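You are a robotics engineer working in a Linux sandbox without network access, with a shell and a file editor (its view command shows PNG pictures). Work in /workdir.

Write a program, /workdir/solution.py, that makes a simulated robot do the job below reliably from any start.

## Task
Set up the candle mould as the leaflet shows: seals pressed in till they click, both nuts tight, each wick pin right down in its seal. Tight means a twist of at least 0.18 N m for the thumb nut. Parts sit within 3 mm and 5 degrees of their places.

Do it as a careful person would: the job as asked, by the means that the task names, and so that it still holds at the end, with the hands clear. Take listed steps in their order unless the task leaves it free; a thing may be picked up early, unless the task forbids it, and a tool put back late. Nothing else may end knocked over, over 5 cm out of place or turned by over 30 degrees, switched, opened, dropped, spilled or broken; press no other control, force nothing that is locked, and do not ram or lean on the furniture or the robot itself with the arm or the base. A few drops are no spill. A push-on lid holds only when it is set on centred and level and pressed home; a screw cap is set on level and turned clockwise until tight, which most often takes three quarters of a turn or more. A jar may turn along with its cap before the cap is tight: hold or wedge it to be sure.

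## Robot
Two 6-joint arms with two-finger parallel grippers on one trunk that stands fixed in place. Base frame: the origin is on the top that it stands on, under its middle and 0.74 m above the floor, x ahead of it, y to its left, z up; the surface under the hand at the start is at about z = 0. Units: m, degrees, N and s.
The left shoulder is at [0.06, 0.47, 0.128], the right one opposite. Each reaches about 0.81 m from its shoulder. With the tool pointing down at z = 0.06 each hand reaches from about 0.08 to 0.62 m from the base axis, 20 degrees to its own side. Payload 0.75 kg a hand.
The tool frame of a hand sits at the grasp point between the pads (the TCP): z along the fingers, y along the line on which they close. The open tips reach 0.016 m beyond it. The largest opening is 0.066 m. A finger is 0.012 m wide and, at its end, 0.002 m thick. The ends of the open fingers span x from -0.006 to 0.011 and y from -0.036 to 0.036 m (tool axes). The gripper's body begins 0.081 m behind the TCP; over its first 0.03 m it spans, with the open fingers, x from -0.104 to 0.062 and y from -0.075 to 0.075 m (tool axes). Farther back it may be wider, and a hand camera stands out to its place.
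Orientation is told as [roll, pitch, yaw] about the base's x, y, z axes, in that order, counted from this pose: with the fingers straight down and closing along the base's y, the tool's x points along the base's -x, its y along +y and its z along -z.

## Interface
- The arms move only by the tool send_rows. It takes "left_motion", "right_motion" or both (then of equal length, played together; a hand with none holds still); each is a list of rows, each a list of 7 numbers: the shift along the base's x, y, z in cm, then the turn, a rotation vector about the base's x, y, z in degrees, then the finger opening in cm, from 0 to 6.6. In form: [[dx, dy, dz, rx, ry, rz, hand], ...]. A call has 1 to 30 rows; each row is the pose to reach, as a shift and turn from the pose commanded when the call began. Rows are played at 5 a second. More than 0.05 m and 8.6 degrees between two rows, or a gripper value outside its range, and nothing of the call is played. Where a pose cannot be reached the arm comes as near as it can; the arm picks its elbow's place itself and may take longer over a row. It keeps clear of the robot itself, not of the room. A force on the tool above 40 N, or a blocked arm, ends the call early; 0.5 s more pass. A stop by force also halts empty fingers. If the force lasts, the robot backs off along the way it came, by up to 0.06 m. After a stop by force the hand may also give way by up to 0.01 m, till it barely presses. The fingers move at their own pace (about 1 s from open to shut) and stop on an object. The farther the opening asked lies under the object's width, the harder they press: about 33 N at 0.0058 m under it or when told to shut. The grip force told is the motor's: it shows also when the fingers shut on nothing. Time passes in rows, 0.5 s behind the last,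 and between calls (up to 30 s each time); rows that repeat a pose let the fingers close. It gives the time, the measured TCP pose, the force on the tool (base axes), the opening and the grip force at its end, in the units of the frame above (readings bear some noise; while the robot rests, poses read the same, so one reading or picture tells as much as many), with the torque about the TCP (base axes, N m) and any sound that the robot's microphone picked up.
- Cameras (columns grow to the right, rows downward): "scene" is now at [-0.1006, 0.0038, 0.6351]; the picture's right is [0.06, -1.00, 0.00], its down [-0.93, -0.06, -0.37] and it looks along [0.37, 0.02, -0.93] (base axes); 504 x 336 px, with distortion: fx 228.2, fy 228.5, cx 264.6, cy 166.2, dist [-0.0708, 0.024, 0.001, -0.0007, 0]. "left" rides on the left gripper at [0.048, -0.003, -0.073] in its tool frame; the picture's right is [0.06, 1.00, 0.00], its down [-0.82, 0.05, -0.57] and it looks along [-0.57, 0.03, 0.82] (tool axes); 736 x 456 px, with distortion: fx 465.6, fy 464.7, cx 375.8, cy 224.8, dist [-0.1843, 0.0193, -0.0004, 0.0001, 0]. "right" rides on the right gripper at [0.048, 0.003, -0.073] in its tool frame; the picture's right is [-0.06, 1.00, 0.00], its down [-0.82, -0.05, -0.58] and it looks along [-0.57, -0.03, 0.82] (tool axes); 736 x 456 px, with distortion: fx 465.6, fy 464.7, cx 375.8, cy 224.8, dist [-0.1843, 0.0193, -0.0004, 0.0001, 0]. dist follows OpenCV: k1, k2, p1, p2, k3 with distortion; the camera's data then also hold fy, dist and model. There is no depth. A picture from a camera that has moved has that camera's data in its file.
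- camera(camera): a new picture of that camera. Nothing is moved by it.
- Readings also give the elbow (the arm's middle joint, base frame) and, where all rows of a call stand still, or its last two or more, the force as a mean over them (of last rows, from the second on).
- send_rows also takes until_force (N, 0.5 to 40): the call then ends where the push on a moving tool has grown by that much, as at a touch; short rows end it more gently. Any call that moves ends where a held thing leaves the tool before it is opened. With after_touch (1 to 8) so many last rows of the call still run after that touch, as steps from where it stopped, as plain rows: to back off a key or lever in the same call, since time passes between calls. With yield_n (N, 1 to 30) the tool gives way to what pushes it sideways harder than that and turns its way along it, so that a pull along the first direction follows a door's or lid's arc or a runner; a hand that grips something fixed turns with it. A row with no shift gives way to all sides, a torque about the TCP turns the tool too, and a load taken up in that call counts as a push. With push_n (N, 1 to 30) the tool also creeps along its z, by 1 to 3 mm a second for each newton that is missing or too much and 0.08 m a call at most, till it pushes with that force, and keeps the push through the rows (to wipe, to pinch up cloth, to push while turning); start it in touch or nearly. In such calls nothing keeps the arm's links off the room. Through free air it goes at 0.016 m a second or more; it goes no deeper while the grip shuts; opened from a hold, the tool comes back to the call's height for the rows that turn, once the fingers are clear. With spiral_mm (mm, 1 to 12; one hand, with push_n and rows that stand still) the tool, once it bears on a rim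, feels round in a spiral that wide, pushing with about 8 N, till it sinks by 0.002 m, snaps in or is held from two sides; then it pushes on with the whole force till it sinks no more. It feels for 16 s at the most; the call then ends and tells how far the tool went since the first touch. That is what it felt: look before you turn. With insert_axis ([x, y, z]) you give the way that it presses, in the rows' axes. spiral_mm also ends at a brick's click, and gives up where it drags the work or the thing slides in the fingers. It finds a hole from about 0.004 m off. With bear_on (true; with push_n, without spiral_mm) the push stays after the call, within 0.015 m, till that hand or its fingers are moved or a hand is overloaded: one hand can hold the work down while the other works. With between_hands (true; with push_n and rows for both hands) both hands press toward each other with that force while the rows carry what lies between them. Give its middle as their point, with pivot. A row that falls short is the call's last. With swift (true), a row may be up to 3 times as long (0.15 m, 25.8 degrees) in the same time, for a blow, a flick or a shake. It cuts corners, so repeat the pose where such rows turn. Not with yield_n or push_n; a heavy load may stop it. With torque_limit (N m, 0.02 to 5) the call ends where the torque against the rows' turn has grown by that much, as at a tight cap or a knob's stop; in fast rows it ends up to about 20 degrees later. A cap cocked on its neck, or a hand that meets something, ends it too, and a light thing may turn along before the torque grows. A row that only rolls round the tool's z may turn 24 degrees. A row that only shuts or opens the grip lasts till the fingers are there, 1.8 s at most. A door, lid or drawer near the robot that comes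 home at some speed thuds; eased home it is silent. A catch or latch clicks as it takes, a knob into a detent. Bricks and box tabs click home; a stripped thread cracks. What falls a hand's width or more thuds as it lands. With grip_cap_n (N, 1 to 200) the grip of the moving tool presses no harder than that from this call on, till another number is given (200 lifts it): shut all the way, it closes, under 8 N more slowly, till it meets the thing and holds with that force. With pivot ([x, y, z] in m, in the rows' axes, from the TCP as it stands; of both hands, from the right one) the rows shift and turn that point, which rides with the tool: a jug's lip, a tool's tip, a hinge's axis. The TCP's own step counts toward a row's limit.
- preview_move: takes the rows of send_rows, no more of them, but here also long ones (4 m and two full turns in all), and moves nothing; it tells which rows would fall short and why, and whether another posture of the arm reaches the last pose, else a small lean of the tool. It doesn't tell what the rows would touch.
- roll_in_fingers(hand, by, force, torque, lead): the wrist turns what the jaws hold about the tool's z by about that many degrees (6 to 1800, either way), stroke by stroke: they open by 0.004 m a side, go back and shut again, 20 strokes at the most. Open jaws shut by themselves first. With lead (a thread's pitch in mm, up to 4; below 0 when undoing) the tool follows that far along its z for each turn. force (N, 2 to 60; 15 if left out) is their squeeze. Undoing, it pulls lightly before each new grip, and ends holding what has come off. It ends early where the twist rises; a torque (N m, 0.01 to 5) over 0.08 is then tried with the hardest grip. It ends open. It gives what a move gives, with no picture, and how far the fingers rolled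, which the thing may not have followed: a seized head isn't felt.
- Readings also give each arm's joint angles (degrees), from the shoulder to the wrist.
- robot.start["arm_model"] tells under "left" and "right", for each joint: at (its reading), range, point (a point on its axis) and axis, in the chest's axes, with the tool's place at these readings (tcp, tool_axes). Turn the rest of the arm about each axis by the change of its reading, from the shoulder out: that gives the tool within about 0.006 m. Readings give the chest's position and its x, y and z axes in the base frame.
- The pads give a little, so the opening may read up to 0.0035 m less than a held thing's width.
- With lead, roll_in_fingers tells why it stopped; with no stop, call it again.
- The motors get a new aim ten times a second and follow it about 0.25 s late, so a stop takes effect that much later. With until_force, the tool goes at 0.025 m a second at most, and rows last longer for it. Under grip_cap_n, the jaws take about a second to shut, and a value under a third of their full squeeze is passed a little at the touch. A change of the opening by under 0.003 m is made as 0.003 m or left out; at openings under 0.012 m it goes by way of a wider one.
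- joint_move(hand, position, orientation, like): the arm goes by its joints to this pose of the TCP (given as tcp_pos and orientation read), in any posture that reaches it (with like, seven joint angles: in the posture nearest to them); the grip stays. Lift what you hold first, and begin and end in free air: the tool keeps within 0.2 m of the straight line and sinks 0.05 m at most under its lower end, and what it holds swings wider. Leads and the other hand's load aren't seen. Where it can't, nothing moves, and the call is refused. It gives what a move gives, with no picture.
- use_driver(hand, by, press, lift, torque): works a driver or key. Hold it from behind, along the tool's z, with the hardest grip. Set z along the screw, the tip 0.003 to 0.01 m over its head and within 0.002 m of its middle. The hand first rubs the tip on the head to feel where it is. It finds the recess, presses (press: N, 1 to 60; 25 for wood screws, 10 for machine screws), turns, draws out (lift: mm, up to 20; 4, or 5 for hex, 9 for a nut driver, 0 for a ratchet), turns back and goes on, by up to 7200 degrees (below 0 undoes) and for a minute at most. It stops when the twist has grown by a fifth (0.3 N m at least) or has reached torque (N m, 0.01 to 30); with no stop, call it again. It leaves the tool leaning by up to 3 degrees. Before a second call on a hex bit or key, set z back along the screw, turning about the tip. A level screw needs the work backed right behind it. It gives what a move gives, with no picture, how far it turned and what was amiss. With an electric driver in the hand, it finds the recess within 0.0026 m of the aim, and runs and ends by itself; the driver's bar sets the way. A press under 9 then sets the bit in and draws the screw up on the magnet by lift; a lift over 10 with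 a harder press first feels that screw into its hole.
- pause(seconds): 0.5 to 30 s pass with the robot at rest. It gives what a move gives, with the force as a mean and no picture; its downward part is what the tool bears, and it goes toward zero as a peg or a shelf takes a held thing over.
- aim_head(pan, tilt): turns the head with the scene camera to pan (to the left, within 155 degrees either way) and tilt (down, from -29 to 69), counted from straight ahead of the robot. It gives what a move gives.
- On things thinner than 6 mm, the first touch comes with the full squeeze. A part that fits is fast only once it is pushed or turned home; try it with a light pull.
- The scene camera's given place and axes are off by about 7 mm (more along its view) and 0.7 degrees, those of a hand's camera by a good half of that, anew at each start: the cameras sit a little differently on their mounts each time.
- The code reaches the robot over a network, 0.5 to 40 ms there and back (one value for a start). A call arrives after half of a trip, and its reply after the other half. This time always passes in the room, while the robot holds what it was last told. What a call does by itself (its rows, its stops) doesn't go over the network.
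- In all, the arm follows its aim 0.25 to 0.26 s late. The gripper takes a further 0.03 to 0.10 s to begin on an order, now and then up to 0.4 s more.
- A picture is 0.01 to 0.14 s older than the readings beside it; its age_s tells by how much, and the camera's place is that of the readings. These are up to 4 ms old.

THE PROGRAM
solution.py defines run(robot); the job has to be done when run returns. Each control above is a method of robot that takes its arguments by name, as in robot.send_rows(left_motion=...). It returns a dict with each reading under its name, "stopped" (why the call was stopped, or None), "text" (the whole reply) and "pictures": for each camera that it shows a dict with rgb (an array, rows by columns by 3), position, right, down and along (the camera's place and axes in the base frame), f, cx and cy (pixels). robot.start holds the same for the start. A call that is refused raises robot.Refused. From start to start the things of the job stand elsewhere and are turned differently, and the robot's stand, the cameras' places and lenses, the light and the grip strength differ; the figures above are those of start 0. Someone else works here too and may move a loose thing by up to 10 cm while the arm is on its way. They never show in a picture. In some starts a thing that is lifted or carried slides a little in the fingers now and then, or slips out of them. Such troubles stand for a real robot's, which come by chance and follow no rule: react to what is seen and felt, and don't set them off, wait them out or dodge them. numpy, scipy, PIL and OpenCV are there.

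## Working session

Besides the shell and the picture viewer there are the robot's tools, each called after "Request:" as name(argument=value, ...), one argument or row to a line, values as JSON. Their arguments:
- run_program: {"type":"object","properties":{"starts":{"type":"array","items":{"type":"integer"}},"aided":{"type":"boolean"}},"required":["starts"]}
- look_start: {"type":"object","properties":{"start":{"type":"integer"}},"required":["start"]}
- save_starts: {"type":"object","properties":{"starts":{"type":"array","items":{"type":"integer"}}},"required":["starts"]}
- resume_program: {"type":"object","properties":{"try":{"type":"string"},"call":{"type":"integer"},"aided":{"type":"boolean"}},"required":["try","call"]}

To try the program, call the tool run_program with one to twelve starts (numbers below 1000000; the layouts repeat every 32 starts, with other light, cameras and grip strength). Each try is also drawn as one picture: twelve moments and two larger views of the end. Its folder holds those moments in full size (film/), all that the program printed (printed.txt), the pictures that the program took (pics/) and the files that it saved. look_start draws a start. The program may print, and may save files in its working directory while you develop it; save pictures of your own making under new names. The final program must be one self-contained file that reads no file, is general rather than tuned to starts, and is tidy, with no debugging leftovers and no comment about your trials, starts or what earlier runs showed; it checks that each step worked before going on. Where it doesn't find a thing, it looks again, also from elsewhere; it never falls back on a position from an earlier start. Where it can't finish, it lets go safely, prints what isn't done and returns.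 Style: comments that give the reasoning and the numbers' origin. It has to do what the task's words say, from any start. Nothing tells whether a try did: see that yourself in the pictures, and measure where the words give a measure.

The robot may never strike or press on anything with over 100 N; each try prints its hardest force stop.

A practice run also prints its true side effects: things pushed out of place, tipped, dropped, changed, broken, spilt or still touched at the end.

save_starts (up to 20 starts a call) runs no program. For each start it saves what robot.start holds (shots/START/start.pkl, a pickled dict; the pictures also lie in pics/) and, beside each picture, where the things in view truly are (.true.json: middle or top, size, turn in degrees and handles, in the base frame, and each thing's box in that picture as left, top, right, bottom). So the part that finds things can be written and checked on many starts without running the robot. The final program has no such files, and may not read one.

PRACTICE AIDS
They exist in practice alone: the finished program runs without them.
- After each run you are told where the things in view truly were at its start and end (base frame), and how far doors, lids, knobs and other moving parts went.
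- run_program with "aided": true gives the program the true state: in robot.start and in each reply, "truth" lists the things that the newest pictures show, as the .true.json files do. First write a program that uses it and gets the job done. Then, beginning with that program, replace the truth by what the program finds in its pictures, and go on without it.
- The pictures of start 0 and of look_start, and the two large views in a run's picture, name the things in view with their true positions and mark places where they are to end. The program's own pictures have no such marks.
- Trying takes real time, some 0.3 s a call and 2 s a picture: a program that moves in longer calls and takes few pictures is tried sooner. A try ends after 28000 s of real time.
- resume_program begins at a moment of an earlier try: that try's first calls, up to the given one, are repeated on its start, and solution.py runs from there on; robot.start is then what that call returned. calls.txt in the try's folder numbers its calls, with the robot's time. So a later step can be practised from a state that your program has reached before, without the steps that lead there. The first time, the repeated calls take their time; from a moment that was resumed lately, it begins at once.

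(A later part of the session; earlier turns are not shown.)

```bash
cd /workdir; cat src/m3_arm.py src/m4_plan.py
```

```text
# ---------------------------------------------------------------------------
# Moving an arm
# ---------------------------------------------------------------------------

# Joint stiffness in N m per radian, from the torque read against the lag while pressing.
STIFFNESS = np.array([80, 240, 240, 60, 80, 25])
ROLL = np.eye(6)[5]
# The controller passes over changes of aim under about 2 mm and half a degree, so a fine step
# is made in rows of (share of the step, roll in degrees): the roll makes it take note of each.
FINE_STEP = ((0.25, 1.5), (0.5, -1.5), (0.75, 1.5), (1, -1.5), (1, 0), (1, 0))


def dead_band(shoulder, q):
    """How far a joint's aim has to lie from the joint before it moves down (row 0) or up
    (row 1). The band's middle and width grow with the weight on the joint; the factors
    (degrees, degrees per N m) were fitted to slow steps all over the workspace."""
    points, axes, tool = skeleton(shoulder, q)
    masses = [(1, 0.79, (points[1] + 2 * points[2]) / 3),
              (2, 0.73, points[2] + 0.62 * (points[4] - points[2])),
              (4, 0.72, apply(tool, (-0.007, 0, -0.104)))]
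    load = sum((np.arange(6) <= last) * (axes * np.cross(centre - points, (0, 0, -9.81 * mass))).sum(1)
               for last, mass, centre in masses)
    middle = -load * (0, 0.145, 0.135, 0.65, 0.25, 0)
    half = (0.14, 0.19, 0.08, 0.1, 0.16, 0.1) + np.abs(load) * (0, 0.087, 0.09, 0, 0, 0)
    return np.array([middle - half, middle + half]) * DEG


class Arm:
    """All poses and joint angles here are true ones: readings plus the offsets found by
    calibration. Only `aim`, the pose last commanded, is in the controller's terms."""

    def __init__(self, link, hand):
        self.link, self.hand = link, hand
        self.nominal = self.shoulder = pose(p=SHOULDER[hand])
        self.offset = np.zeros(6)
        self.opening = OPEN
        self.aim = None
        self.mount = self.mount_by_fingers = self.mount_information = None
        # The part in the fingers, the grip it was taken with, and the tool's pose in its frame.
        self.load = self.grip = self.grasp = None

    def body(self):
        if self.load:
            return Body(self.grip.width, self.load, self.grasp)
        return Body(max(self.opening, self.read("opening")))

    def read(self, name):
        return self.link.latest[f"{self.hand}_{name}"]

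    def q_read(self):
        R = Rotation.from_euler("xyz", self.read("orientation"), degrees=True).as_matrix()
        return joints_for(self.nominal, pose(R @ FINGERS_DOWN, self.read("tcp_pos")))

    def q(self):
        return self.q_read() + self.offset

    def tool(self, q=None):
        return forward(self.shoulder, self.q() if q is None else q)

    def reach(self, M):
        """Joint angles for a tool pose, or None if they are out of range."""
        q = joints_for(self.shoulder, M)
        return q if q is not None and leeway(self.hand, q - self.offset).min() > 0 else None

    def band(self, q):
        return dead_band(self.shoulder, q)

    def take_charge(self, q=None):
        """Rows count from the commanded pose, which no reading tells. A joint move sets it."""
        q = self.q() if q is None else q
        aim = q - self.offset + self.band(q).mean(0)
        M = forward(self.nominal, aim)
        angles = Rotation.from_matrix(M[:3, :3] @ FINGERS_DOWN).as_euler("xyz", degrees=True)
        self.link.call("joint_move", hand=self.hand, position=M[:3, 3].tolist(),
                       orientation=angles.tolist())
        self.aim = aim

    def rows(self, start, aims):
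        shifts = [gap(forward(self.nominal, start), forward(self.nominal, a)) for a in aims]
        return {f"{self.hand}_motion": [[*(s[:3] * 100).tolist(), *(s[3:] / DEG).tolist(), self.opening * 100]
                                        for s in shifts]}

    def allows(self, q):
        """Asks the controller whether it would let the arm come down to q."""
        start, goal = self.q_read(), q - self.offset
        above = np.r_[goal[0], np.array([-10, 90, 0, 100]) * DEG, goal[5]]
        aims = [*np.linspace(start, above, 6)[1:], *np.linspace(above, goal, 5)[1:]]
        reply = self.link.call("preview_move", **self.rows(start if self.aim is None else self.aim, aims))
        short_rows = reply.get(f"{self.hand} hand would fall short", "").split("(")[0]
        return str(len(aims)) not in short_rows

    def play(self, aims, **options):
        """Sends joint aims as rows. Returns False if the robot did not get through them."""
        if self.aim is None:
            # The last call was cut short, which leaves the command about where the arm is.
            start = self.q_read()
        else:
            start = self.aim
        # send_rows refuses steps over 5 cm or 8.6 degrees (24 for a pure roll); those are split.
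        steps = []
        for a, b in zip([start] + aims, aims):
            d = gap(forward(self.nominal, a), forward(self.nominal, b))
            widest = 23 * DEG if np.allclose(a[:5], b[:5]) else 8 * DEG
            n = int(max(norm(d[:3]) / 0.047, norm(d[3:]) / widest)) + 1
            steps += [a + (b - a) * k / n for k in range(1, n + 1)]
        # Twenty rows turn less than half a circle, so their rotation vectors do not wrap.
        for k in range(0, len(steps), 20):
            reply = self.link.call("send_rows", **self.rows(start, steps[k:k + 20]), **options)
            if reply["stopped"] or any("out of reach" in key for key in reply):
                self.aim = None
                return False
            start = steps[k:k + 20][-1]
        if self.aim is not None:
            self.aim = start
        return True

    def lag(self):
        return self.band(self.q()).mean(0) if self.aim is None else self.aim - self.q_read()

    def aims_for(self, path, push=None):
        """Each joint's aim leads it along the path by the edge of its dead band. push holds a
        joint torque for each row, which is made by aiming beyond."""
        here = self.q()
        lag = np.clip(self.lag(), *self.band(here))
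        heading, aims = np.zeros(6), []
        for k, q in enumerate(path):
            moving = np.abs(q - here) > 0.03 * DEG
            heading = np.where(moving, np.sign(q - here), heading)
            here = np.where(moving, q, here)
            spring = 0 if push is None else push[k] / STIFFNESS
            side = np.where(np.abs(spring) > 0.05 * DEG, np.sign(spring), heading)
            low, high = self.band(q)
            aims.append(q - self.offset + spring + np.where(side > 0, high, np.where(side < 0, low, lag)))
        return aims

    def follow(self, path, push=None, hold=1):
        """Goes through the joint angles in path, one a row."""
        aims = self.aims_for(path, push)
        return self.play(aims + aims[-1:] * hold)

    def move(self, path):
        """follow in free air."""
        if not self.follow(path):
            raise Trouble(f"the {self.hand} arm was stopped")
        if self.aim is None:
            self.take_charge(path[-1])

    def spaced(self, corners, pace=1.0):
        """Rows along a polyline in joint space, easing in and out at each corner. At full pace
        a row is 4 cm or 7 degrees, just within the limits of send_rows."""
        path = []
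        for a, b in zip(corners, corners[1:]):
            s = np.linspace(0, 1, 25)
            poses = [self.tool(a + t * (b - a)) for t in s]
            steps = [gap(m, n) for m, n in zip(poses, poses[1:])]
            cost = np.cumsum([0] + [max(norm(d[:3]) / 0.04, norm(d[3:]) / (7 * DEG), 1e-9) for d in steps]) / pace
            n = int(np.ceil(cost[-1])) + 1
            rate = np.minimum(np.minimum(np.arange(n) + 1, n - np.arange(n)) / 2, 1)
            path += [a + t * (b - a) for t in np.interp(np.cumsum(rate) / rate.sum() * cost[-1], cost, s)]
        return path

    def line(self, goal, step, start=None):
        """Joint angles along the straight way to a tool pose, `step` metres apart."""
        start = self.tool() if start is None else start
        d = gap(start, goal)
        n = int(max(norm(d[:3]) / step, norm(d[3:]) / (5 * DEG))) + 1
        path = [joints_for(self.shoulder, nudged(start, d * k / n)) for k in range(1, n + 1)]
        if any(q is None for q in path):
            raise Trouble(f"out of the {self.hand} arm's reach")
        return path

    def glide(self, goal, step=10 * MM):
        self.move(self.line(goal, step))

    def settle(self, goal, spot, within=0.5 * MM, lever=0.04, tries=3):
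        """Brings a spot, given in the tool frame, to where it is at the goal pose. Height matters
        less, and a turn counts as at the end of the lever. Small steps are made without the
        shoulder, which has the most friction."""
        weight = np.array([1, 1, 0.3, lever, lever, lever])
        for k in range(tries + 1):
            q, now = self.q(), self.tool()
            at = apply(now, spot)
            miss = np.r_[apply(goal, spot) - at, gap(now, goal)[3:]] * weight
            if k == tries or max(norm(miss[:2]), abs(miss[2]), norm(miss[3:])) < within:
                self.link.note("settle", self.hand, k, miss / weight)  # DEV
                return
            J = jacobian(self.shoulder, q, at) * weight[:, None]
            for used in (np.arange(6) != 1, np.ones(6)):
                step = np.linalg.solve((J * used).T @ (J * used) + 1e-5 * np.eye(6), (J * used).T @ miss)
                if norm(miss - J @ step) < 0.7 * within:
                    break
            if self.aim is None:
                self.take_charge()
            change = self.aims_for([q + step])[0] - self.aim
            if not self.play([self.aim + share * change + roll * DEG * ROLL for share, roll in FINE_STEP]):
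                raise Trouble(f"the {self.hand} arm was stopped")

    def press(self, goal, force, step=2 * MM, hold=2):
        """Goes straight to goal and there builds up a force (a vector, N) by aiming beyond it
        as far as the soft joints yield under that force, so that it has no sideways part."""
        path = self.line(goal, step)
        torque = jacobian(self.shoulder, path[-1])[:3].T @ force
        ramp = int(norm(force) / 4) + 1
        push = [0 * torque] * len(path) + [torque * k / ramp for k in range(1, ramp + 1)]
        return self.follow(path + path[-1:] * ramp, push, hold)

    def roll(self, angle, **options):
        """Turns the last joint alone, clockwise as the hand looks if positive, in calls of less
        than half a circle. Returns False if the turn was stopped."""
        pieces = int(abs(angle) / (160 * DEG)) + 1
        for _ in range(pieces):
            if not self.play([self.aim + angle / pieces * ROLL] * 2, **options):
                self.aim = self.q_read()
                return False
        return True

    def set_fingers(self, opening, **options):
        self.opening = float(np.clip(opening, 0, OPEN))
        aim = self.q_read() if self.aim is None else self.aim
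        self.play([aim] * 2, **options)


class Link:
    """The robot, with the newest readings kept at hand."""

    def __init__(self, robot):
        self.robot, self.latest, self.sounds = robot, robot.start, []
        self.note = getattr(robot, "note", lambda *a: None)  # DEV

    def call(self, name, **arguments):
        try:
            reply = getattr(self.robot, name)(**arguments)
        except self.robot.Refused as refusal:
            raise Trouble(f"{name} was refused: {refusal}") from refusal
        if "left_tcp_pos" in reply:
            self.latest = reply
        if reply.get("heard"):
            self.sounds.append(reply["heard"])
        return reply
# ---------------------------------------------------------------------------
# Choosing a grip
# ---------------------------------------------------------------------------

# Where the pads bear on a thing, in the tool frame: on the fingers' middle line, 8 mm from the tips.
PINCH = np.array([2.5, 0, 8]) * MM


class Grip:
    """A way to hold a part: the tool's pose in the part's frame and the width between the pads."""

    def __init__(self, at, azimuth, lean, width, cost, spare=16 * MM):
        R = leaning(azimuth * DEG, lean * DEG)
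        self.pose = pose(R, np.array(at) * MM - R @ PINCH)
        self.lean, self.width, self.cost = lean, width, cost
        self.wide = min(OPEN, width + spare)
        self.loose = min(OPEN, width + 7 * MM)


def pokes_of(part):
    """The shut fingertips, 8 mm beyond the pinch, on the middle of a part's top."""
    return [Grip(part.height / MM * UP - 8 * leaning(0, lean * DEG)[:, 2], 0, lean, 0, (lean / 20) ** 2)
            for lean in range(-20, 21, 10)]


def grips_of(part, relay=False):
    """Grips with the part standing upright. relay adds those that only serve to shift it."""
    if part.kind == "seal":
        return [Grip((0, 0, 24.5), 0, lean, 2 * part.r - 4.6 * MM, (lean / 50) ** 2)
                for lean in range(-50, 61, 10)]
    if part.kind == "tube":
        return [Grip((0, 0, 60), 0, lean, 2 * part.r, (lean / 50) ** 2) for lean in range(-50, 51, 10)]
    if part.kind == "nut":
        return [Grip((0, 0, 11.5), 0, lean, 28 * MM, (lean / 50) ** 2)
                for lean in (range(-30, 31, 10) if relay else [0])]
    if part.kind == "pin":
        return [Grip((0, 0, 122), 0, lean, 14 * MM, ((lean + 62) / 15) ** 2) for lean in (-70, -65, -60, -55)]
    width, z = (58 * MM, 13) if part.kind == "pan" else (18 * MM, 11.5)
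    grips = [Grip((x, 0, z), azimuth, lean, width, (lean / 30) ** 2 + (x / 25) ** 2)
             for x in (range(-45, 46, 15) if relay else (-15, 0, 15))
             for azimuth in (0, 180) for lean in range(-40 if relay else -20, 41 if relay else 21, 10)]
    if relay and part.kind == "pan":
        # Across one of the two end compartments, which lets the tool lean the other way.
        grips += [Grip((x, 0, 20), azimuth, lean, 26.5 * MM, 4 + (lean / 30) ** 2, 12 * MM)
                  for x in (-97.7, 97.7) for azimuth in (90, -90) for lean in range(-30, 31, 10)]
    return grips


class Station:
    """The arm at a part's place with a given grip: where it takes the part up or sets it down."""

    def __init__(self, arm, grip, part_pose, rise, cost):
        self.arm, self.grip, self.part_pose, self.rise, self.cost = arm, grip, part_pose, rise, cost
        self.tool, self.allowed = part_pose @ grip.pose, None


def best_station(arm, grip, part, at, room, opening, rise):
    """The best way, if there is one, to bring this grip to a part at the pose `at`, coming
    straight down from `rise` above. A round part may be met from any side."""
    comfort = np.array([3, 5, 15, 50, 20, 12]) * DEG
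    reachable = []
    for spin in range(0, 360, 6) if part.round else [0]:
        spun = at @ pose(about_z(spin * DEG))
        low = arm.reach(spun @ grip.pose)
        high = None if low is None else arm.reach(raised(spun @ grip.pose, rise))
        if high is not None and np.abs(high - low).max() < 1:
            strain = np.maximum(1 - np.minimum(leeway(arm.hand, low), leeway(arm.hand, high)) / comfort, 0)
            reachable.append((2 * strain @ strain + 0.05 * low[5] ** 2, spun, low, high))
    best, body = None, Body(opening)
    for effort, spun, low, high in sorted(reachable, key=lambda way: way[0]):
        if best and best.cost < effort + 0.1:
            break
        tight = room.clearance(arm, low, body)
        # Being close from above is harmless, so the sideways gap is taken a little higher.
        side = room.clearance(arm, low + (high - low) * min(1, 12 * MM / rise), body) if tight > 1.5 * MM else 0
        cost = effort + max(2 - side / (10 * MM), 0) ** 2 * 2 + max(1 - tight / (3 * MM), 0)
        if side > 4 * MM and not (best and best.cost < cost):
            best = Station(arm, grip, spun, rise, cost)
    return best
```

```bash
cd /workdir; cat src/m5_see.py src/m6_eyes.py
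```

```text
# ---------------------------------------------------------------------------
# Pictures
# ---------------------------------------------------------------------------

def ramp(x, a, b):
    return np.clip((x - a) / (b - a), 0, 1)


def colour_cues(image):
    """Maps from 0 to 255 of how red, green, ... each pixel is. Hues are log ratios of the
    channels, which shading leaves alone, and the wooden top sets the white balance."""
    red, green, blue = cv2.split(np.log(image + 5))
    warm, cool = red - green, blue - green
    wood = ((warm > 0.1) & (warm < 0.6) & (cool < -0.25) & (cool > -0.9) & (green > 4))[::4, ::4]
    if wood.mean() > 0.1:
        warm += 0.26 - np.median(warm[::4, ::4][wood])
        cool -= 0.39 + np.median(cool[::4, ::4][wood])
    cues = {"red": ramp(warm, 0.45, 0.75),
            "green": ramp(warm, 0.08, -0.06) * ramp(cool, 0.25, 0.12),
            "blue": ramp(cool, -0.05, 0.2) * ramp(warm, 0, -0.12),
            "yellow": ramp(cool, -0.58, -0.85) * ramp(warm, 0.75, 0.55),
            "white": ramp(cool, -0.32, -0.2) * ramp(warm, -0.05, 0.03) * ramp(green, 4, 4.4),
            "dark": ramp((red + green + blue) / 3, 5.6, 1.6)}
    return {name: np.uint8(cue * 255) for name, cue in cues.items()}


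class View:
    """A picture with the camera's pose; `depth` tells where the robot itself is in the way."""

    def __init__(self, picture, at, slack=5 * MM):
        """slack is how far off its place the view may show a thing."""
        self.pose, self.slack, self.dist = at, slack, picture["dist"]
        self.rgb = picture["rgb"]  # DEV
        self.focal = np.array([picture["f"], picture["fy"]])
        self.centre = np.array([picture["cx"], picture["cy"]])
        image = cv2.GaussianBlur(np.float32(picture["rgb"]), (0, 0), 0.8)
        self.size = np.array(image.shape[1::-1])
        self.depth = np.full(image.shape[:2], 255, np.uint8)       # centimetres
        self.cues = {**colour_cues(image), "any": image}

    def depths(self, P):
        return (P - self.pose[:3, 3]) @ self.pose[:3, 2]

    def sharpness(self, P):
        """How much the view counts at these points: fully from 1.2 pixels a millimetre on, and
        less where it grazes the table."""
        ray = self.pose[:3, 3] - P
        distance = np.linalg.norm(ray, axis=-1)
        return np.float32(np.minimum(self.focal[0] / 1200 / distance, 1) * ramp(ray[..., 2] / distance, 0.1, 0.8))

    def project(self, P):
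        L = apply(inverse(self.pose), P)
        z = np.maximum(L[..., 2], 1e-4)
        x, y = L[..., 0] / z, L[..., 1] / z
        k1, k2, p1, p2, _ = self.dist
        r = np.minimum(x * x + y * y, 2)          # the lens model holds no farther out
        g = 1 + k1 * r + k2 * r * r
        return np.stack([x * g + 2 * p1 * x * y + p2 * (r + 2 * x * x),
                         y * g + 2 * p2 * x * y + p1 * (r + 2 * y * y)], -1) * self.focal + self.centre

    @staticmethod
    def sample(image, uv, how=cv2.INTER_LINEAR):
        """uv has the shape (rows, columns, 2)."""
        return np.float32(cv2.remap(image, np.float32(uv), None, how, borderMode=cv2.BORDER_REPLICATE))

    def block(self, polygon, depth=0.0, grow=0):
        layer = np.full_like(self.depth, 255)
        corners, level = np.int32(np.clip(polygon, -9000, 9000)), int(depth * 100)
        cv2.fillPoly(layer, [corners], level)
        cv2.polylines(layer, [corners], True, level, 2 * grow + 1)
        np.minimum(self.depth, layer, out=self.depth)

    def block_balls(self, balls):
        depths = self.depths(balls[:, :3])
        for k in np.argsort(-depths):
            uv = self.project(balls[k, :3])
            if depths[k] > 0.05 and np.abs(uv - self.centre).max() < 600:
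                radius = int(self.focal[0] * balls[k, 3] / depths[k]) + 1
                cv2.circle(self.depth, np.int32(uv).tolist(), radius, int(depths[k] * 100), -1)

    def shows(self, P, others=()):
        """Which points are in the picture and hidden neither by the robot nor by other parts."""
        uv, z = self.project(P), self.depths(P)
        seen = (z > 0.03) & ((uv > 4) & (uv < self.size - 5)).all(1)
        column, row = np.int32(uv[seen]).T
        seen[seen] = self.depth[row, column] > 100 * z[seen]
        seen[seen] = ~hidden(P[seen], self.pose[:3, 3], others)
        return seen

    def contrast(self, cue, inner, outer):
        """From 0 to 1: how much stronger the cue is at the inner pixels than at the outer."""
        image = self.cues["dark" if cue == "shade" else cue]
        a, b = self.sample(image, inner), self.sample(image, outer)
        if cue == "any":
            return np.minimum(10 * np.abs(a - b).sum(-1) / ((a + b).sum(-1) + 30), 1)
        return np.clip((a - b) / {"dark": 25, "shade": 8}.get(cue, 150), 0, 1)


# ---------------------------------------------------------------------------
# The edges by which a part is known. An edge is a cue and an array of rows: a point, the
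# edge's direction there, and a point on the side where the cue is strong.
# ---------------------------------------------------------------------------

def edge_rows(P, direction, inner):
    return np.hstack(np.broadcast_arrays(P, direction, inner))


def circle(r, z, x=0.0, outside=False):
    P, out = Cylinder(r, z, z, x).loop()
    return edge_rows(P + z * UP, np.cross(UP, out), P + z * UP + out * (MM if outside else -MM))


def flanks(rod, eye):
    """The two straight sides of a cylinder's outline."""
    d = eye[:2] - (rod.x, 0)
    half = np.arccos(min(rod.r / norm(d), 1))
    z = np.linspace(rod.z0 + MM, rod.z1 - MM, min(int((rod.z1 - rod.z0) / (2.5 * MM)), 16))
    axis = np.outer(z, UP) + (rod.x, 0, 0)
    return np.vstack([edge_rows(axis + about_z(np.arctan2(d[1], d[0]) + a)[:, 0] * rod.r, UP, axis)
                      for a in (half, -half)])


def outline(solid, eye):
    """Where a solid's silhouette runs: between a face that is seen and one that is not."""
    P, out = solid.loop()
    facing = ((eye - P) * out).sum(1) > 0
    inner = P.mean(0) + UP * (solid.z0 + solid.z1) / 2
    rows = [edge_rows(P + z * UP, np.cross(UP, out), inner)[facing != seen]
            for z, seen in ((solid.z1, eye[2] > solid.z1), (solid.z0, eye[2] < solid.z0))]
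    return np.vstack(rows + ([flanks(solid, eye)] if isinstance(solid, Cylinder) else []))


def crease(solid, z, eye):
    """The upper edge of the sides that are well in view; shading alone marks it."""
    P, out = solid.loop()
    return edge_rows(P + z * UP, np.cross(UP, out), P.mean(0))[((eye - P) * out).sum(1) > 0.2 * norm(eye)][::2]


def seen_through(rows, r, z, x, eye):
    """The rows whose sight lines pass through a level circle."""
    through = rows[:, :2] + (eye[:2] - rows[:, :2]) * (z - rows[:, 2:3]) / (eye[2] - rows[:, 2:3])
    return rows[np.linalg.norm(through - (x, 0), axis=1) < r]


def bore(r, z0, z1, x, eye):
    """The outline of what is seen through a hole in a plate."""
    return np.vstack([seen_through(circle(r, z, x, outside=True), r, other, x, eye) for z, other in ((z0, z1), (z1, z0))])


def clear_of(rows, solids, eye, beyond=0.0, grow=0.5 * MM):
    """The rows whose sight lines, drawn on `beyond` the edge, meet none of the solids."""
    for solid in solids:
        rows = rows[~solid.hides(rows[:, :3] + beyond * (rows[:, :3] - eye), eye, grow)]
    return rows


def joint_outline(solids, eye):
    """The silhouette of several solids together."""
    return np.vstack([clear_of(outline(s, eye), [o for o in solids if o is not s], eye, 1, 0) for s in solids])


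def edges_of(part, eye):
    """The edges that an eye, given in the part's frame, sees of it. The sizes are those of the
    edges as they show, bevels included, fitted to pictures from all sides."""
    above = bool(eye[2] > part.height)
    if part.kind == "base":
        slab, posts = Box((-115, 115), (-40, 40), (2, 19), 8), part.solids[1:]
        sockets = np.vstack([circle(r + 1.8 * MM, 18.1 * MM, x) for r, x in zip(TUBE_R, SOCKET_X)])
        return [("green", clear_of(outline(slab, eye), posts, eye, 1, 1.5 * MM)),
                ("any", clear_of(crease(slab, 19.6 * MM, eye), posts, eye, 0, 1.5 * MM)),
                ("shade", clear_of(sockets, posts, eye, 0, 1.5 * MM)),
                ("any", np.vstack([flanks(Cylinder(3.9 * MM, 0.03, 0.149, post.x), eye) for post in posts]))]
    if part.kind == "seal":
        flange, plug = Cylinder(part.r + MM, 0, 15.3 * MM), Cylinder(part.r - 2.3 * MM, 15 * MM, 24.3 * MM)
        crown, funnel = Cylinder(part.r - 4.4 * MM, 24 * MM, part.height), part.r - 5.3 * MM
        hole = seen_through(circle(1.8 * MM, 18.3 * MM), funnel - MM, part.height, 0, eye)
        shading = [crease(flange, 15.2 * MM, eye), circle(funnel, 26.6 * MM)[::2]] * (norm(eye) < 0.2)
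        return [("red", joint_outline([flange, plug, crown], eye))] + above * [("dark", hole)] + [("any", rows) for rows in shading]
    if part.kind == "tube":
        # Polished steel mirrors its surroundings: only the rim stands out, and the inside is
        # dark only while the lower end is shut.
        # From farther than 0.2 m the rim's outer edge blurs into the inner, and its glare
        # narrows the opening by half a pixel.
        distance = norm(eye - part.height * UP)
        glare = 1.4 * MM * distance
        rim = [("any" if part.held or part.placed else "dark", circle(part.r - 1.45 * MM - glare, part.height))]
        rim += (distance < 0.2) * [("any", circle(part.r, part.height))]
        return above * rim + part.held * [("any", outline(part.solids[0], eye)[::2])]
    if part.kind == "pan":
        walls = [Box((-111, 111), y, (0, 22)) for y in ((-29, -26), (26, 29))]
        walls += [Box(x, (-29, 29), (0, 22)) for x in ((-111, -84), (84, 111))]
        holes = np.vstack([bore(r - 2.33 * MM, 4 * MM, 7.8 * MM, x, eye) for r, x in zip(TUBE_R, SOCKET_X)])
        return [("blue", outline(Box((-111, 111), (-28.85, 28.85), (0, 21)), eye)),
                ("any", clear_of(holes, walls, eye)[::1 + 3 * part.placed])]
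    if part.kind == "bridge":
        holes = [circle(1.9 * MM, 12.8 * MM, x) for x in SOCKET_X]
        holes += [circle(4.3 * MM, 14 * MM, x) for x in (-POST_X, POST_X) if not part.placed]
        return [("yellow", outline(part.solids[0], eye))] + above * [("dark", np.vstack(holes))]
    if part.kind == "nut":
        # The brass top may glint white, or stand against the yellow bridge.
        knurl = outline(Cylinder(13.3 * MM, 5.5 * MM, part.height), eye)
        return [("yellow", knurl[::2]), ("any", knurl[1::2]), ("any", circle(13.2 * MM, part.height)[::2]),
                ("any" if part.held or part.placed else "dark", circle(4 * MM, part.height))]
    if part.kind == "pin":
        head = [Cylinder(6.75 * MM, 114 * MM, 130 * MM), Cylinder(5.1 * MM, 130 * MM, part.height)]
        shaft = flanks(Cylinder(1.5 * MM, 4 * MM, 110 * MM), eye)
        return [("dark", joint_outline(head, eye))] + part.held * [("any", clear_of(shaft, head, eye))]
    t = np.linspace(0, 1, 24)[:, None]
    corners = np.array([(-0.21, 0, 0.15), (-0.21, 0, 0), (0.21, 0, 0), (0.21, 0, 0.15)])
    return [("white", np.vstack([edge_rows(a + t * (b - a), b - a, (0, 0, 0.1)) for a, b in zip(corners, corners[1:])]))]


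def carried(rows, M):
    return np.hstack([apply(M, rows[:, :3]), rows[:, 3:6] @ M[:3, :3].T, apply(M, rows[:, 6:])])


def edges_in(view, parts, others):
    """The edges of some parts that the view shows, in the base frame, and what share they are
    of those that it would show with nothing in the way."""
    found, total = [], 1e-9
    for part in parts:
        rest = [p for p in others if p is not part]
        for cue, rows in edges_of(part, apply(inverse(part.pose), view.pose[:3, 3])):
            total += len(rows)
            rows = carried(rows, part.pose @ np.diag([1, part.squash, 1, 1]))
            rows = rows[view.shows(rows[:, :3], rest)]
            if len(rows):
                found.append((cue, rows))
    return found, sum(len(rows) for _, rows in found) / total


# ---------------------------------------------------------------------------
# Fitting edges to a picture
# ---------------------------------------------------------------------------

class Fit:
    """Moves edges as one body till they lie on the picture's. The motion is a twist in `frame`:
    first searched for over +-spread, then refined under a prior of +-sigma. Afterwards `motion`
    is that motion in the base frame, `support` the share of the edges that the picture bears
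    out (`supports` edge by edge) and `information` the inverse covariance of the twist."""

    def __init__(self, view, edges, frame, sigma, spread, reaches=(4, 3, 2, 2)):
        self.view, self.frame, self.count = view, frame, sum(len(rows) for _, rows in edges)
        self.x, self.support, self.information = np.zeros(6), 0.0, np.zeros((6, 6))
        self.supports = []
        if self.count >= 8:
            self.rows = carried(np.vstack([rows for _, rows in edges]), inverse(frame))
            ends = np.cumsum([0] + [len(rows) for _, rows in edges])
            self.groups = [(cue, slice(a, b)) for (cue, _), a, b in zip(edges, ends, ends[1:])]
            self.search(np.array(spread, float))
            for reach in reaches:
                self.refine(np.array(sigma), reach)
            uv, normal, _ = self.lay()
            borne = self.contrast(uv[:, None], normal[:, None], 1.8)[:, 0] * self.snug
            self.support, self.supports = borne.mean(), [borne[rows].mean() for _, rows in self.groups]
        self.motion = frame @ twist(self.x) @ inverse(frame)

    def lay(self):
        """The edge points' pixels, their outward normals, and pixel motion per unit of twist."""
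        at = lambda P, x: self.view.project(apply(self.frame @ twist(x), P))
        P = self.rows[:, :3]
        uv = at(P, self.x)
        along = at(P + 1e-5 * self.rows[:, 3:6], self.x) - uv
        normal = along[:, ::-1] * (1, -1) / (np.linalg.norm(along, axis=1, keepdims=True) + 1e-15)
        inward = at(P + 0.01 * (self.rows[:, 6:] - P), self.x) - uv
        normal *= np.where((normal * inward).sum(1) > 0, -1, 1)[:, None]
        return uv, normal, np.stack([at(P, self.x + d) - uv for d in 1e-6 * np.eye(6)], -1) / 1e-6

    def contrast(self, uv, normal, width):
        return np.vstack([self.view.contrast(cue, uv[rows] - width * normal[rows], uv[rows] + width * normal[rows])
                          for cue, rows in self.groups])

    def search(self, spread):
        """Tries a grid of twists, as fine as 1500 tries allow, then finer ones round the best."""
        while spread.any():
            uv, normal, J = self.lay()
            pixels = spread * np.sqrt((J ** 2).sum(1).mean(0))
            width = 1.5
            while np.prod(2 * np.ceil(pixels / width) + 1) > 1500:
                width *= 1.2
            steps = np.ceil(pixels / width).astype(int)
            grid = np.array(list(itertools.product(*[np.arange(-n, n + 1) / max(n, 1) for n in steps])))
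            score = self.contrast(uv[:, None] + (J @ (grid * spread).T).transpose(0, 2, 1), normal[:, None], width).mean(0)
            self.x = self.x + spread * grid[np.argmax(score - 0.01 * (grid ** 2).sum(1))]
            spread = np.minimum(1.5 * spread / np.maximum(steps, 1), 0.7 * spread) * (width > 2)

    def refine(self, sigma, reach):
        """Each point looks `reach` pixels along its normal for the steepest change of colour
        that has the right cue; the twist is then solved for with outliers weighted down."""
        uv, normal, J = self.lay()
        J = (J * normal[:, :, None]).sum(1)
        t = np.arange(-reach - 1, reach + 1.1, 0.5)
        line = uv[:, None] + t[:, None] * normal[:, None]
        profile = sum(self.view.sample(self.view.cues["any"], line + k * normal[:, None, ::-1] * (1, -1)) for k in (-1, 0, 1)) / 3
        slope = np.linalg.norm(profile[:, 2:] - profile[:, :-2], axis=2)
        before, peak, after = slope[:, :-2], slope[:, 1:-1], slope[:, 2:]
        cue = 0.1 + 0.9 * self.contrast(line[:, 2:-2], normal[:, None], 1.8)
        merit = ((peak >= before) & (peak > after)) * np.sqrt(peak) * cue * np.exp(-(t[2:-2] / reach) ** 2)
        best = np.arange(len(uv)), merit.argmax(1)
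        a, b, c = before[best], peak[best], after[best]
        offset = t[2:-2][best[1]] + np.clip(0.25 * (a - c) / (a - 2 * b + c - 1e-6), -0.5, 0.5)
        trust = (merit[best] > 0) * np.minimum(b / 5, 1) * np.sqrt(cue[best])
        step = np.zeros(6)
        for _ in range(4):
            w = trust / (1 + ((offset - J @ step) / (0.3 * reach)) ** 2)      # per square pixel
            self.information = J.T @ (J * w[:, None])
            step = np.linalg.solve(self.information + np.diag(sigma ** -2.0),
                                   J.T @ (w * offset) - self.x / sigma ** 2)
        self.x = self.x + step
        # Real edges lie within half a pixel and 0.2 mm of the model's.
        play = 0.5 + 0.2 * MM * self.view.focal[0] / norm(apply(self.frame, self.rows[:, :3].mean(0)) - self.view.pose[:3, 3])
        self.snug = (merit[best] > 0) * np.exp(-0.5 * ((offset - J @ step) / play) ** 2)
        self.found, self.normal, self.w, self.left = uv + offset[:, None] * normal, normal, w, offset - J @ step  # DEV
# ---------------------------------------------------------------------------
# Cameras and calibration
# ---------------------------------------------------------------------------

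# The hand cameras' usual places on the tool, averaged over many start readings.
MOUNT = {"left": twist(np.array([0.0481, -0.0028, -0.075, -0.4902, -0.4614, 1.4596])),
         "right": twist(np.array([0.0481, 0.0029, -0.075, -0.4691, -0.4979, 1.5744]))}
MOUNT_SIGMA = np.array([2.5 * MM, 2.5 * MM, 4.5 * MM] + [0.3 * DEG] * 3)
# Corners of the +y finger as its own camera sees them (tool frame, y from the pad): from the
# root along the inner edge, across the tip and back along the outer edge.
FINGER_CORNERS = MM * np.array([(-21.3, 5.47, -39.88), (-1.34, -0.02, 15.67), (6.47, -0.03, 15.55),
                                (9.68, 5.08, 9.45), (19.15, 24.86, -37.28)])


def finger_corners(opening):
    return [(FINGER_CORNERS + (0, opening / 2, 0)) * (1, side, 1) for side in (1, -1)]


def finger_edges(opening):
    rows = []
    for c in finger_corners(opening):
        for a, b, t in ((c[1], c[0], np.linspace(0.06, 0.98, 24)), (c[1], c[2], np.linspace(0.15, 0.85, 8)),
                        (c[3], c[4], np.linspace(0.06, 0.98, 24))):
            rows.append(edge_rows(a + t[:, None] * (b - a), b - a, c.mean(0)))
    return np.vstack(rows)


def hide_fingers(view, tool, opening):
    for c, side in zip(finger_corners(opening), (1, -1)):
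        uv = view.project(apply(tool, c))
        # Behind the outer edge the finger's carriage runs on to the picture's border.
        view.block(np.vstack([uv[:-1], uv[-1] + (0, -12), uv[-1] + (900 * side, -100), (uv[0, 0] + 900 * side, 2000),
                              uv[0] + 5 * (uv[0] - uv[1])]), grow=5)


def arm_balls(arm):
    """The arm and its gripper as overlapping balls; the first ten are its foot."""
    points, _, tool = skeleton(arm.shoulder, arm.q())
    chain = [(points[0] * (1, 1, 0.1), 0.1), (points[0], 0.06), (points[2], 0.06), (points[4], 0.045),
             (apply(tool, (-0.015, 0, -0.1)), 0.095), (tool[:3, 3], 0.04)]
    return np.vstack([np.linspace(np.r_[a, r], np.r_[b, s], 10) for (a, r), (b, s) in zip(chain, chain[1:])])


POLE = np.linspace((-0.01, 0, 0.01, 0.04), (-0.09, 0, 0.55, 0.025), 25)


class Sighting:
    """The base as fitted in one picture of a hand camera."""

    def __init__(self, arm, q_read, in_camera, fit):
        self.arm, self.q_read, self.in_camera, self.support = arm, q_read, in_camera, fit.support
        # What the model of the arm leaves unexplained is about 0.3 mm and 0.06 degrees.
        jitter = np.diag([0.3 * MM] * 3 + [0.06 * DEG] * 3) ** 2
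        self.information = np.linalg.inv(np.linalg.inv(fit.information + np.eye(6)) + jitter)
        self.misfit = 0.0


def carry_twist(M):
    """Turns a small twist in the frame M into one in the outer frame."""
    R = M[:3, :3]
    return np.block([[R, np.cross(M[:3, 3], R.T).T], [0 * R, R]])


def calibrate(arms, sightings, base):
    """The hands lie off their readings as if each joint had a fixed offset and each shoulder
    sat a little askew. Finds these errors and the cameras' mounts so that all sightings show
    the base in one place, level on the top, and returns that place. The spreads of the errors
    are those seen over many calibrations."""
    offset_prior = np.diag((np.array([1, 0.5, 0.5, 2.5, 1.5, 2.5]) * DEG) ** -2)
    shoulder_prior = np.diag(np.array([5 * MM, 4 * MM, 3 * MM, 0.35 * DEG, 0.3 * DEG, 1e-5]) ** -2)
    base_prior = np.diag(np.array([0.1, 0.1, 0.2 * MM, 0.02 * DEG, 0.02 * DEG, 1]) ** -2)
    for _ in range(8):
        priors = [(base_prior, untwist(inverse(upright(*base[:2, 3], yaw_of(base))) @ base))]
        for arm in arms:
            priors += [(offset_prior, arm.offset), (shoulder_prior, untwist(inverse(arm.nominal) @ arm.shoulder)),
                       (arm.mount_information, untwist(inverse(arm.mount_by_fingers) @ arm.mount))]
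        H, g = block_diag(*[W for W, _ in priors]), np.concatenate([W @ x for W, x in priors])
        for s in sightings:
            arm, q = s.arm, s.q_read + s.arm.offset
            camera = inverse(base) @ arm.tool(q) @ arm.mount
            miss = untwist(camera @ s.in_camera)
            J, first = np.zeros((6, len(g))), 6 + 18 * arms.index(arm)
            J[:, :6] = -np.eye(6)
            J[:, first:first + 18] = np.hstack([jacobian(inverse(base) @ arm.shoulder, q, np.zeros(3)),
                                                carry_twist(inverse(base) @ arm.shoulder), carry_twist(camera)])
            s.misfit = np.sqrt(miss @ s.information @ miss / 6)
            weighted = J.T @ s.information / (1 + (s.misfit / 2) ** 2)
            H, g = H + weighted @ J, g + weighted @ miss
        step = -np.linalg.solve(H, g).reshape(-1, 6)
        base = base @ twist(step[0])
        for arm, (joints, shoulder, mount) in zip(arms, step[1:].reshape(-1, 3, 6)):
            arm.offset = arm.offset + joints
            arm.shoulder, arm.mount = arm.shoulder @ twist(shoulder), arm.mount @ twist(mount)
    return base


def fit_mount(arm, pictures):
    """Places a hand camera by the open fingers in its pictures."""
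    tries = []
    for picture, opening in pictures:
        view = View(picture, MOUNT[arm.hand])
        rows = finger_edges(opening)
        tries.append(Fit(view, [("dark", rows[view.shows(rows[:, :3])])], view.pose, MOUNT_SIGMA,
                         (8 * MM, 8 * MM, 14 * MM, 0, 0, 0)))
    best = max(tries, key=lambda fit: fit.support)
    good = best.support > 0.5
    # The fingers moving one way in the camera's frame is the camera moving the other.
    arm.mount = arm.mount_by_fingers = MOUNT[arm.hand] @ inverse(twist(best.x * good))
    arm.mount_information = best.information * good + np.diag(MOUNT_SIGMA ** -2)
    return best
```

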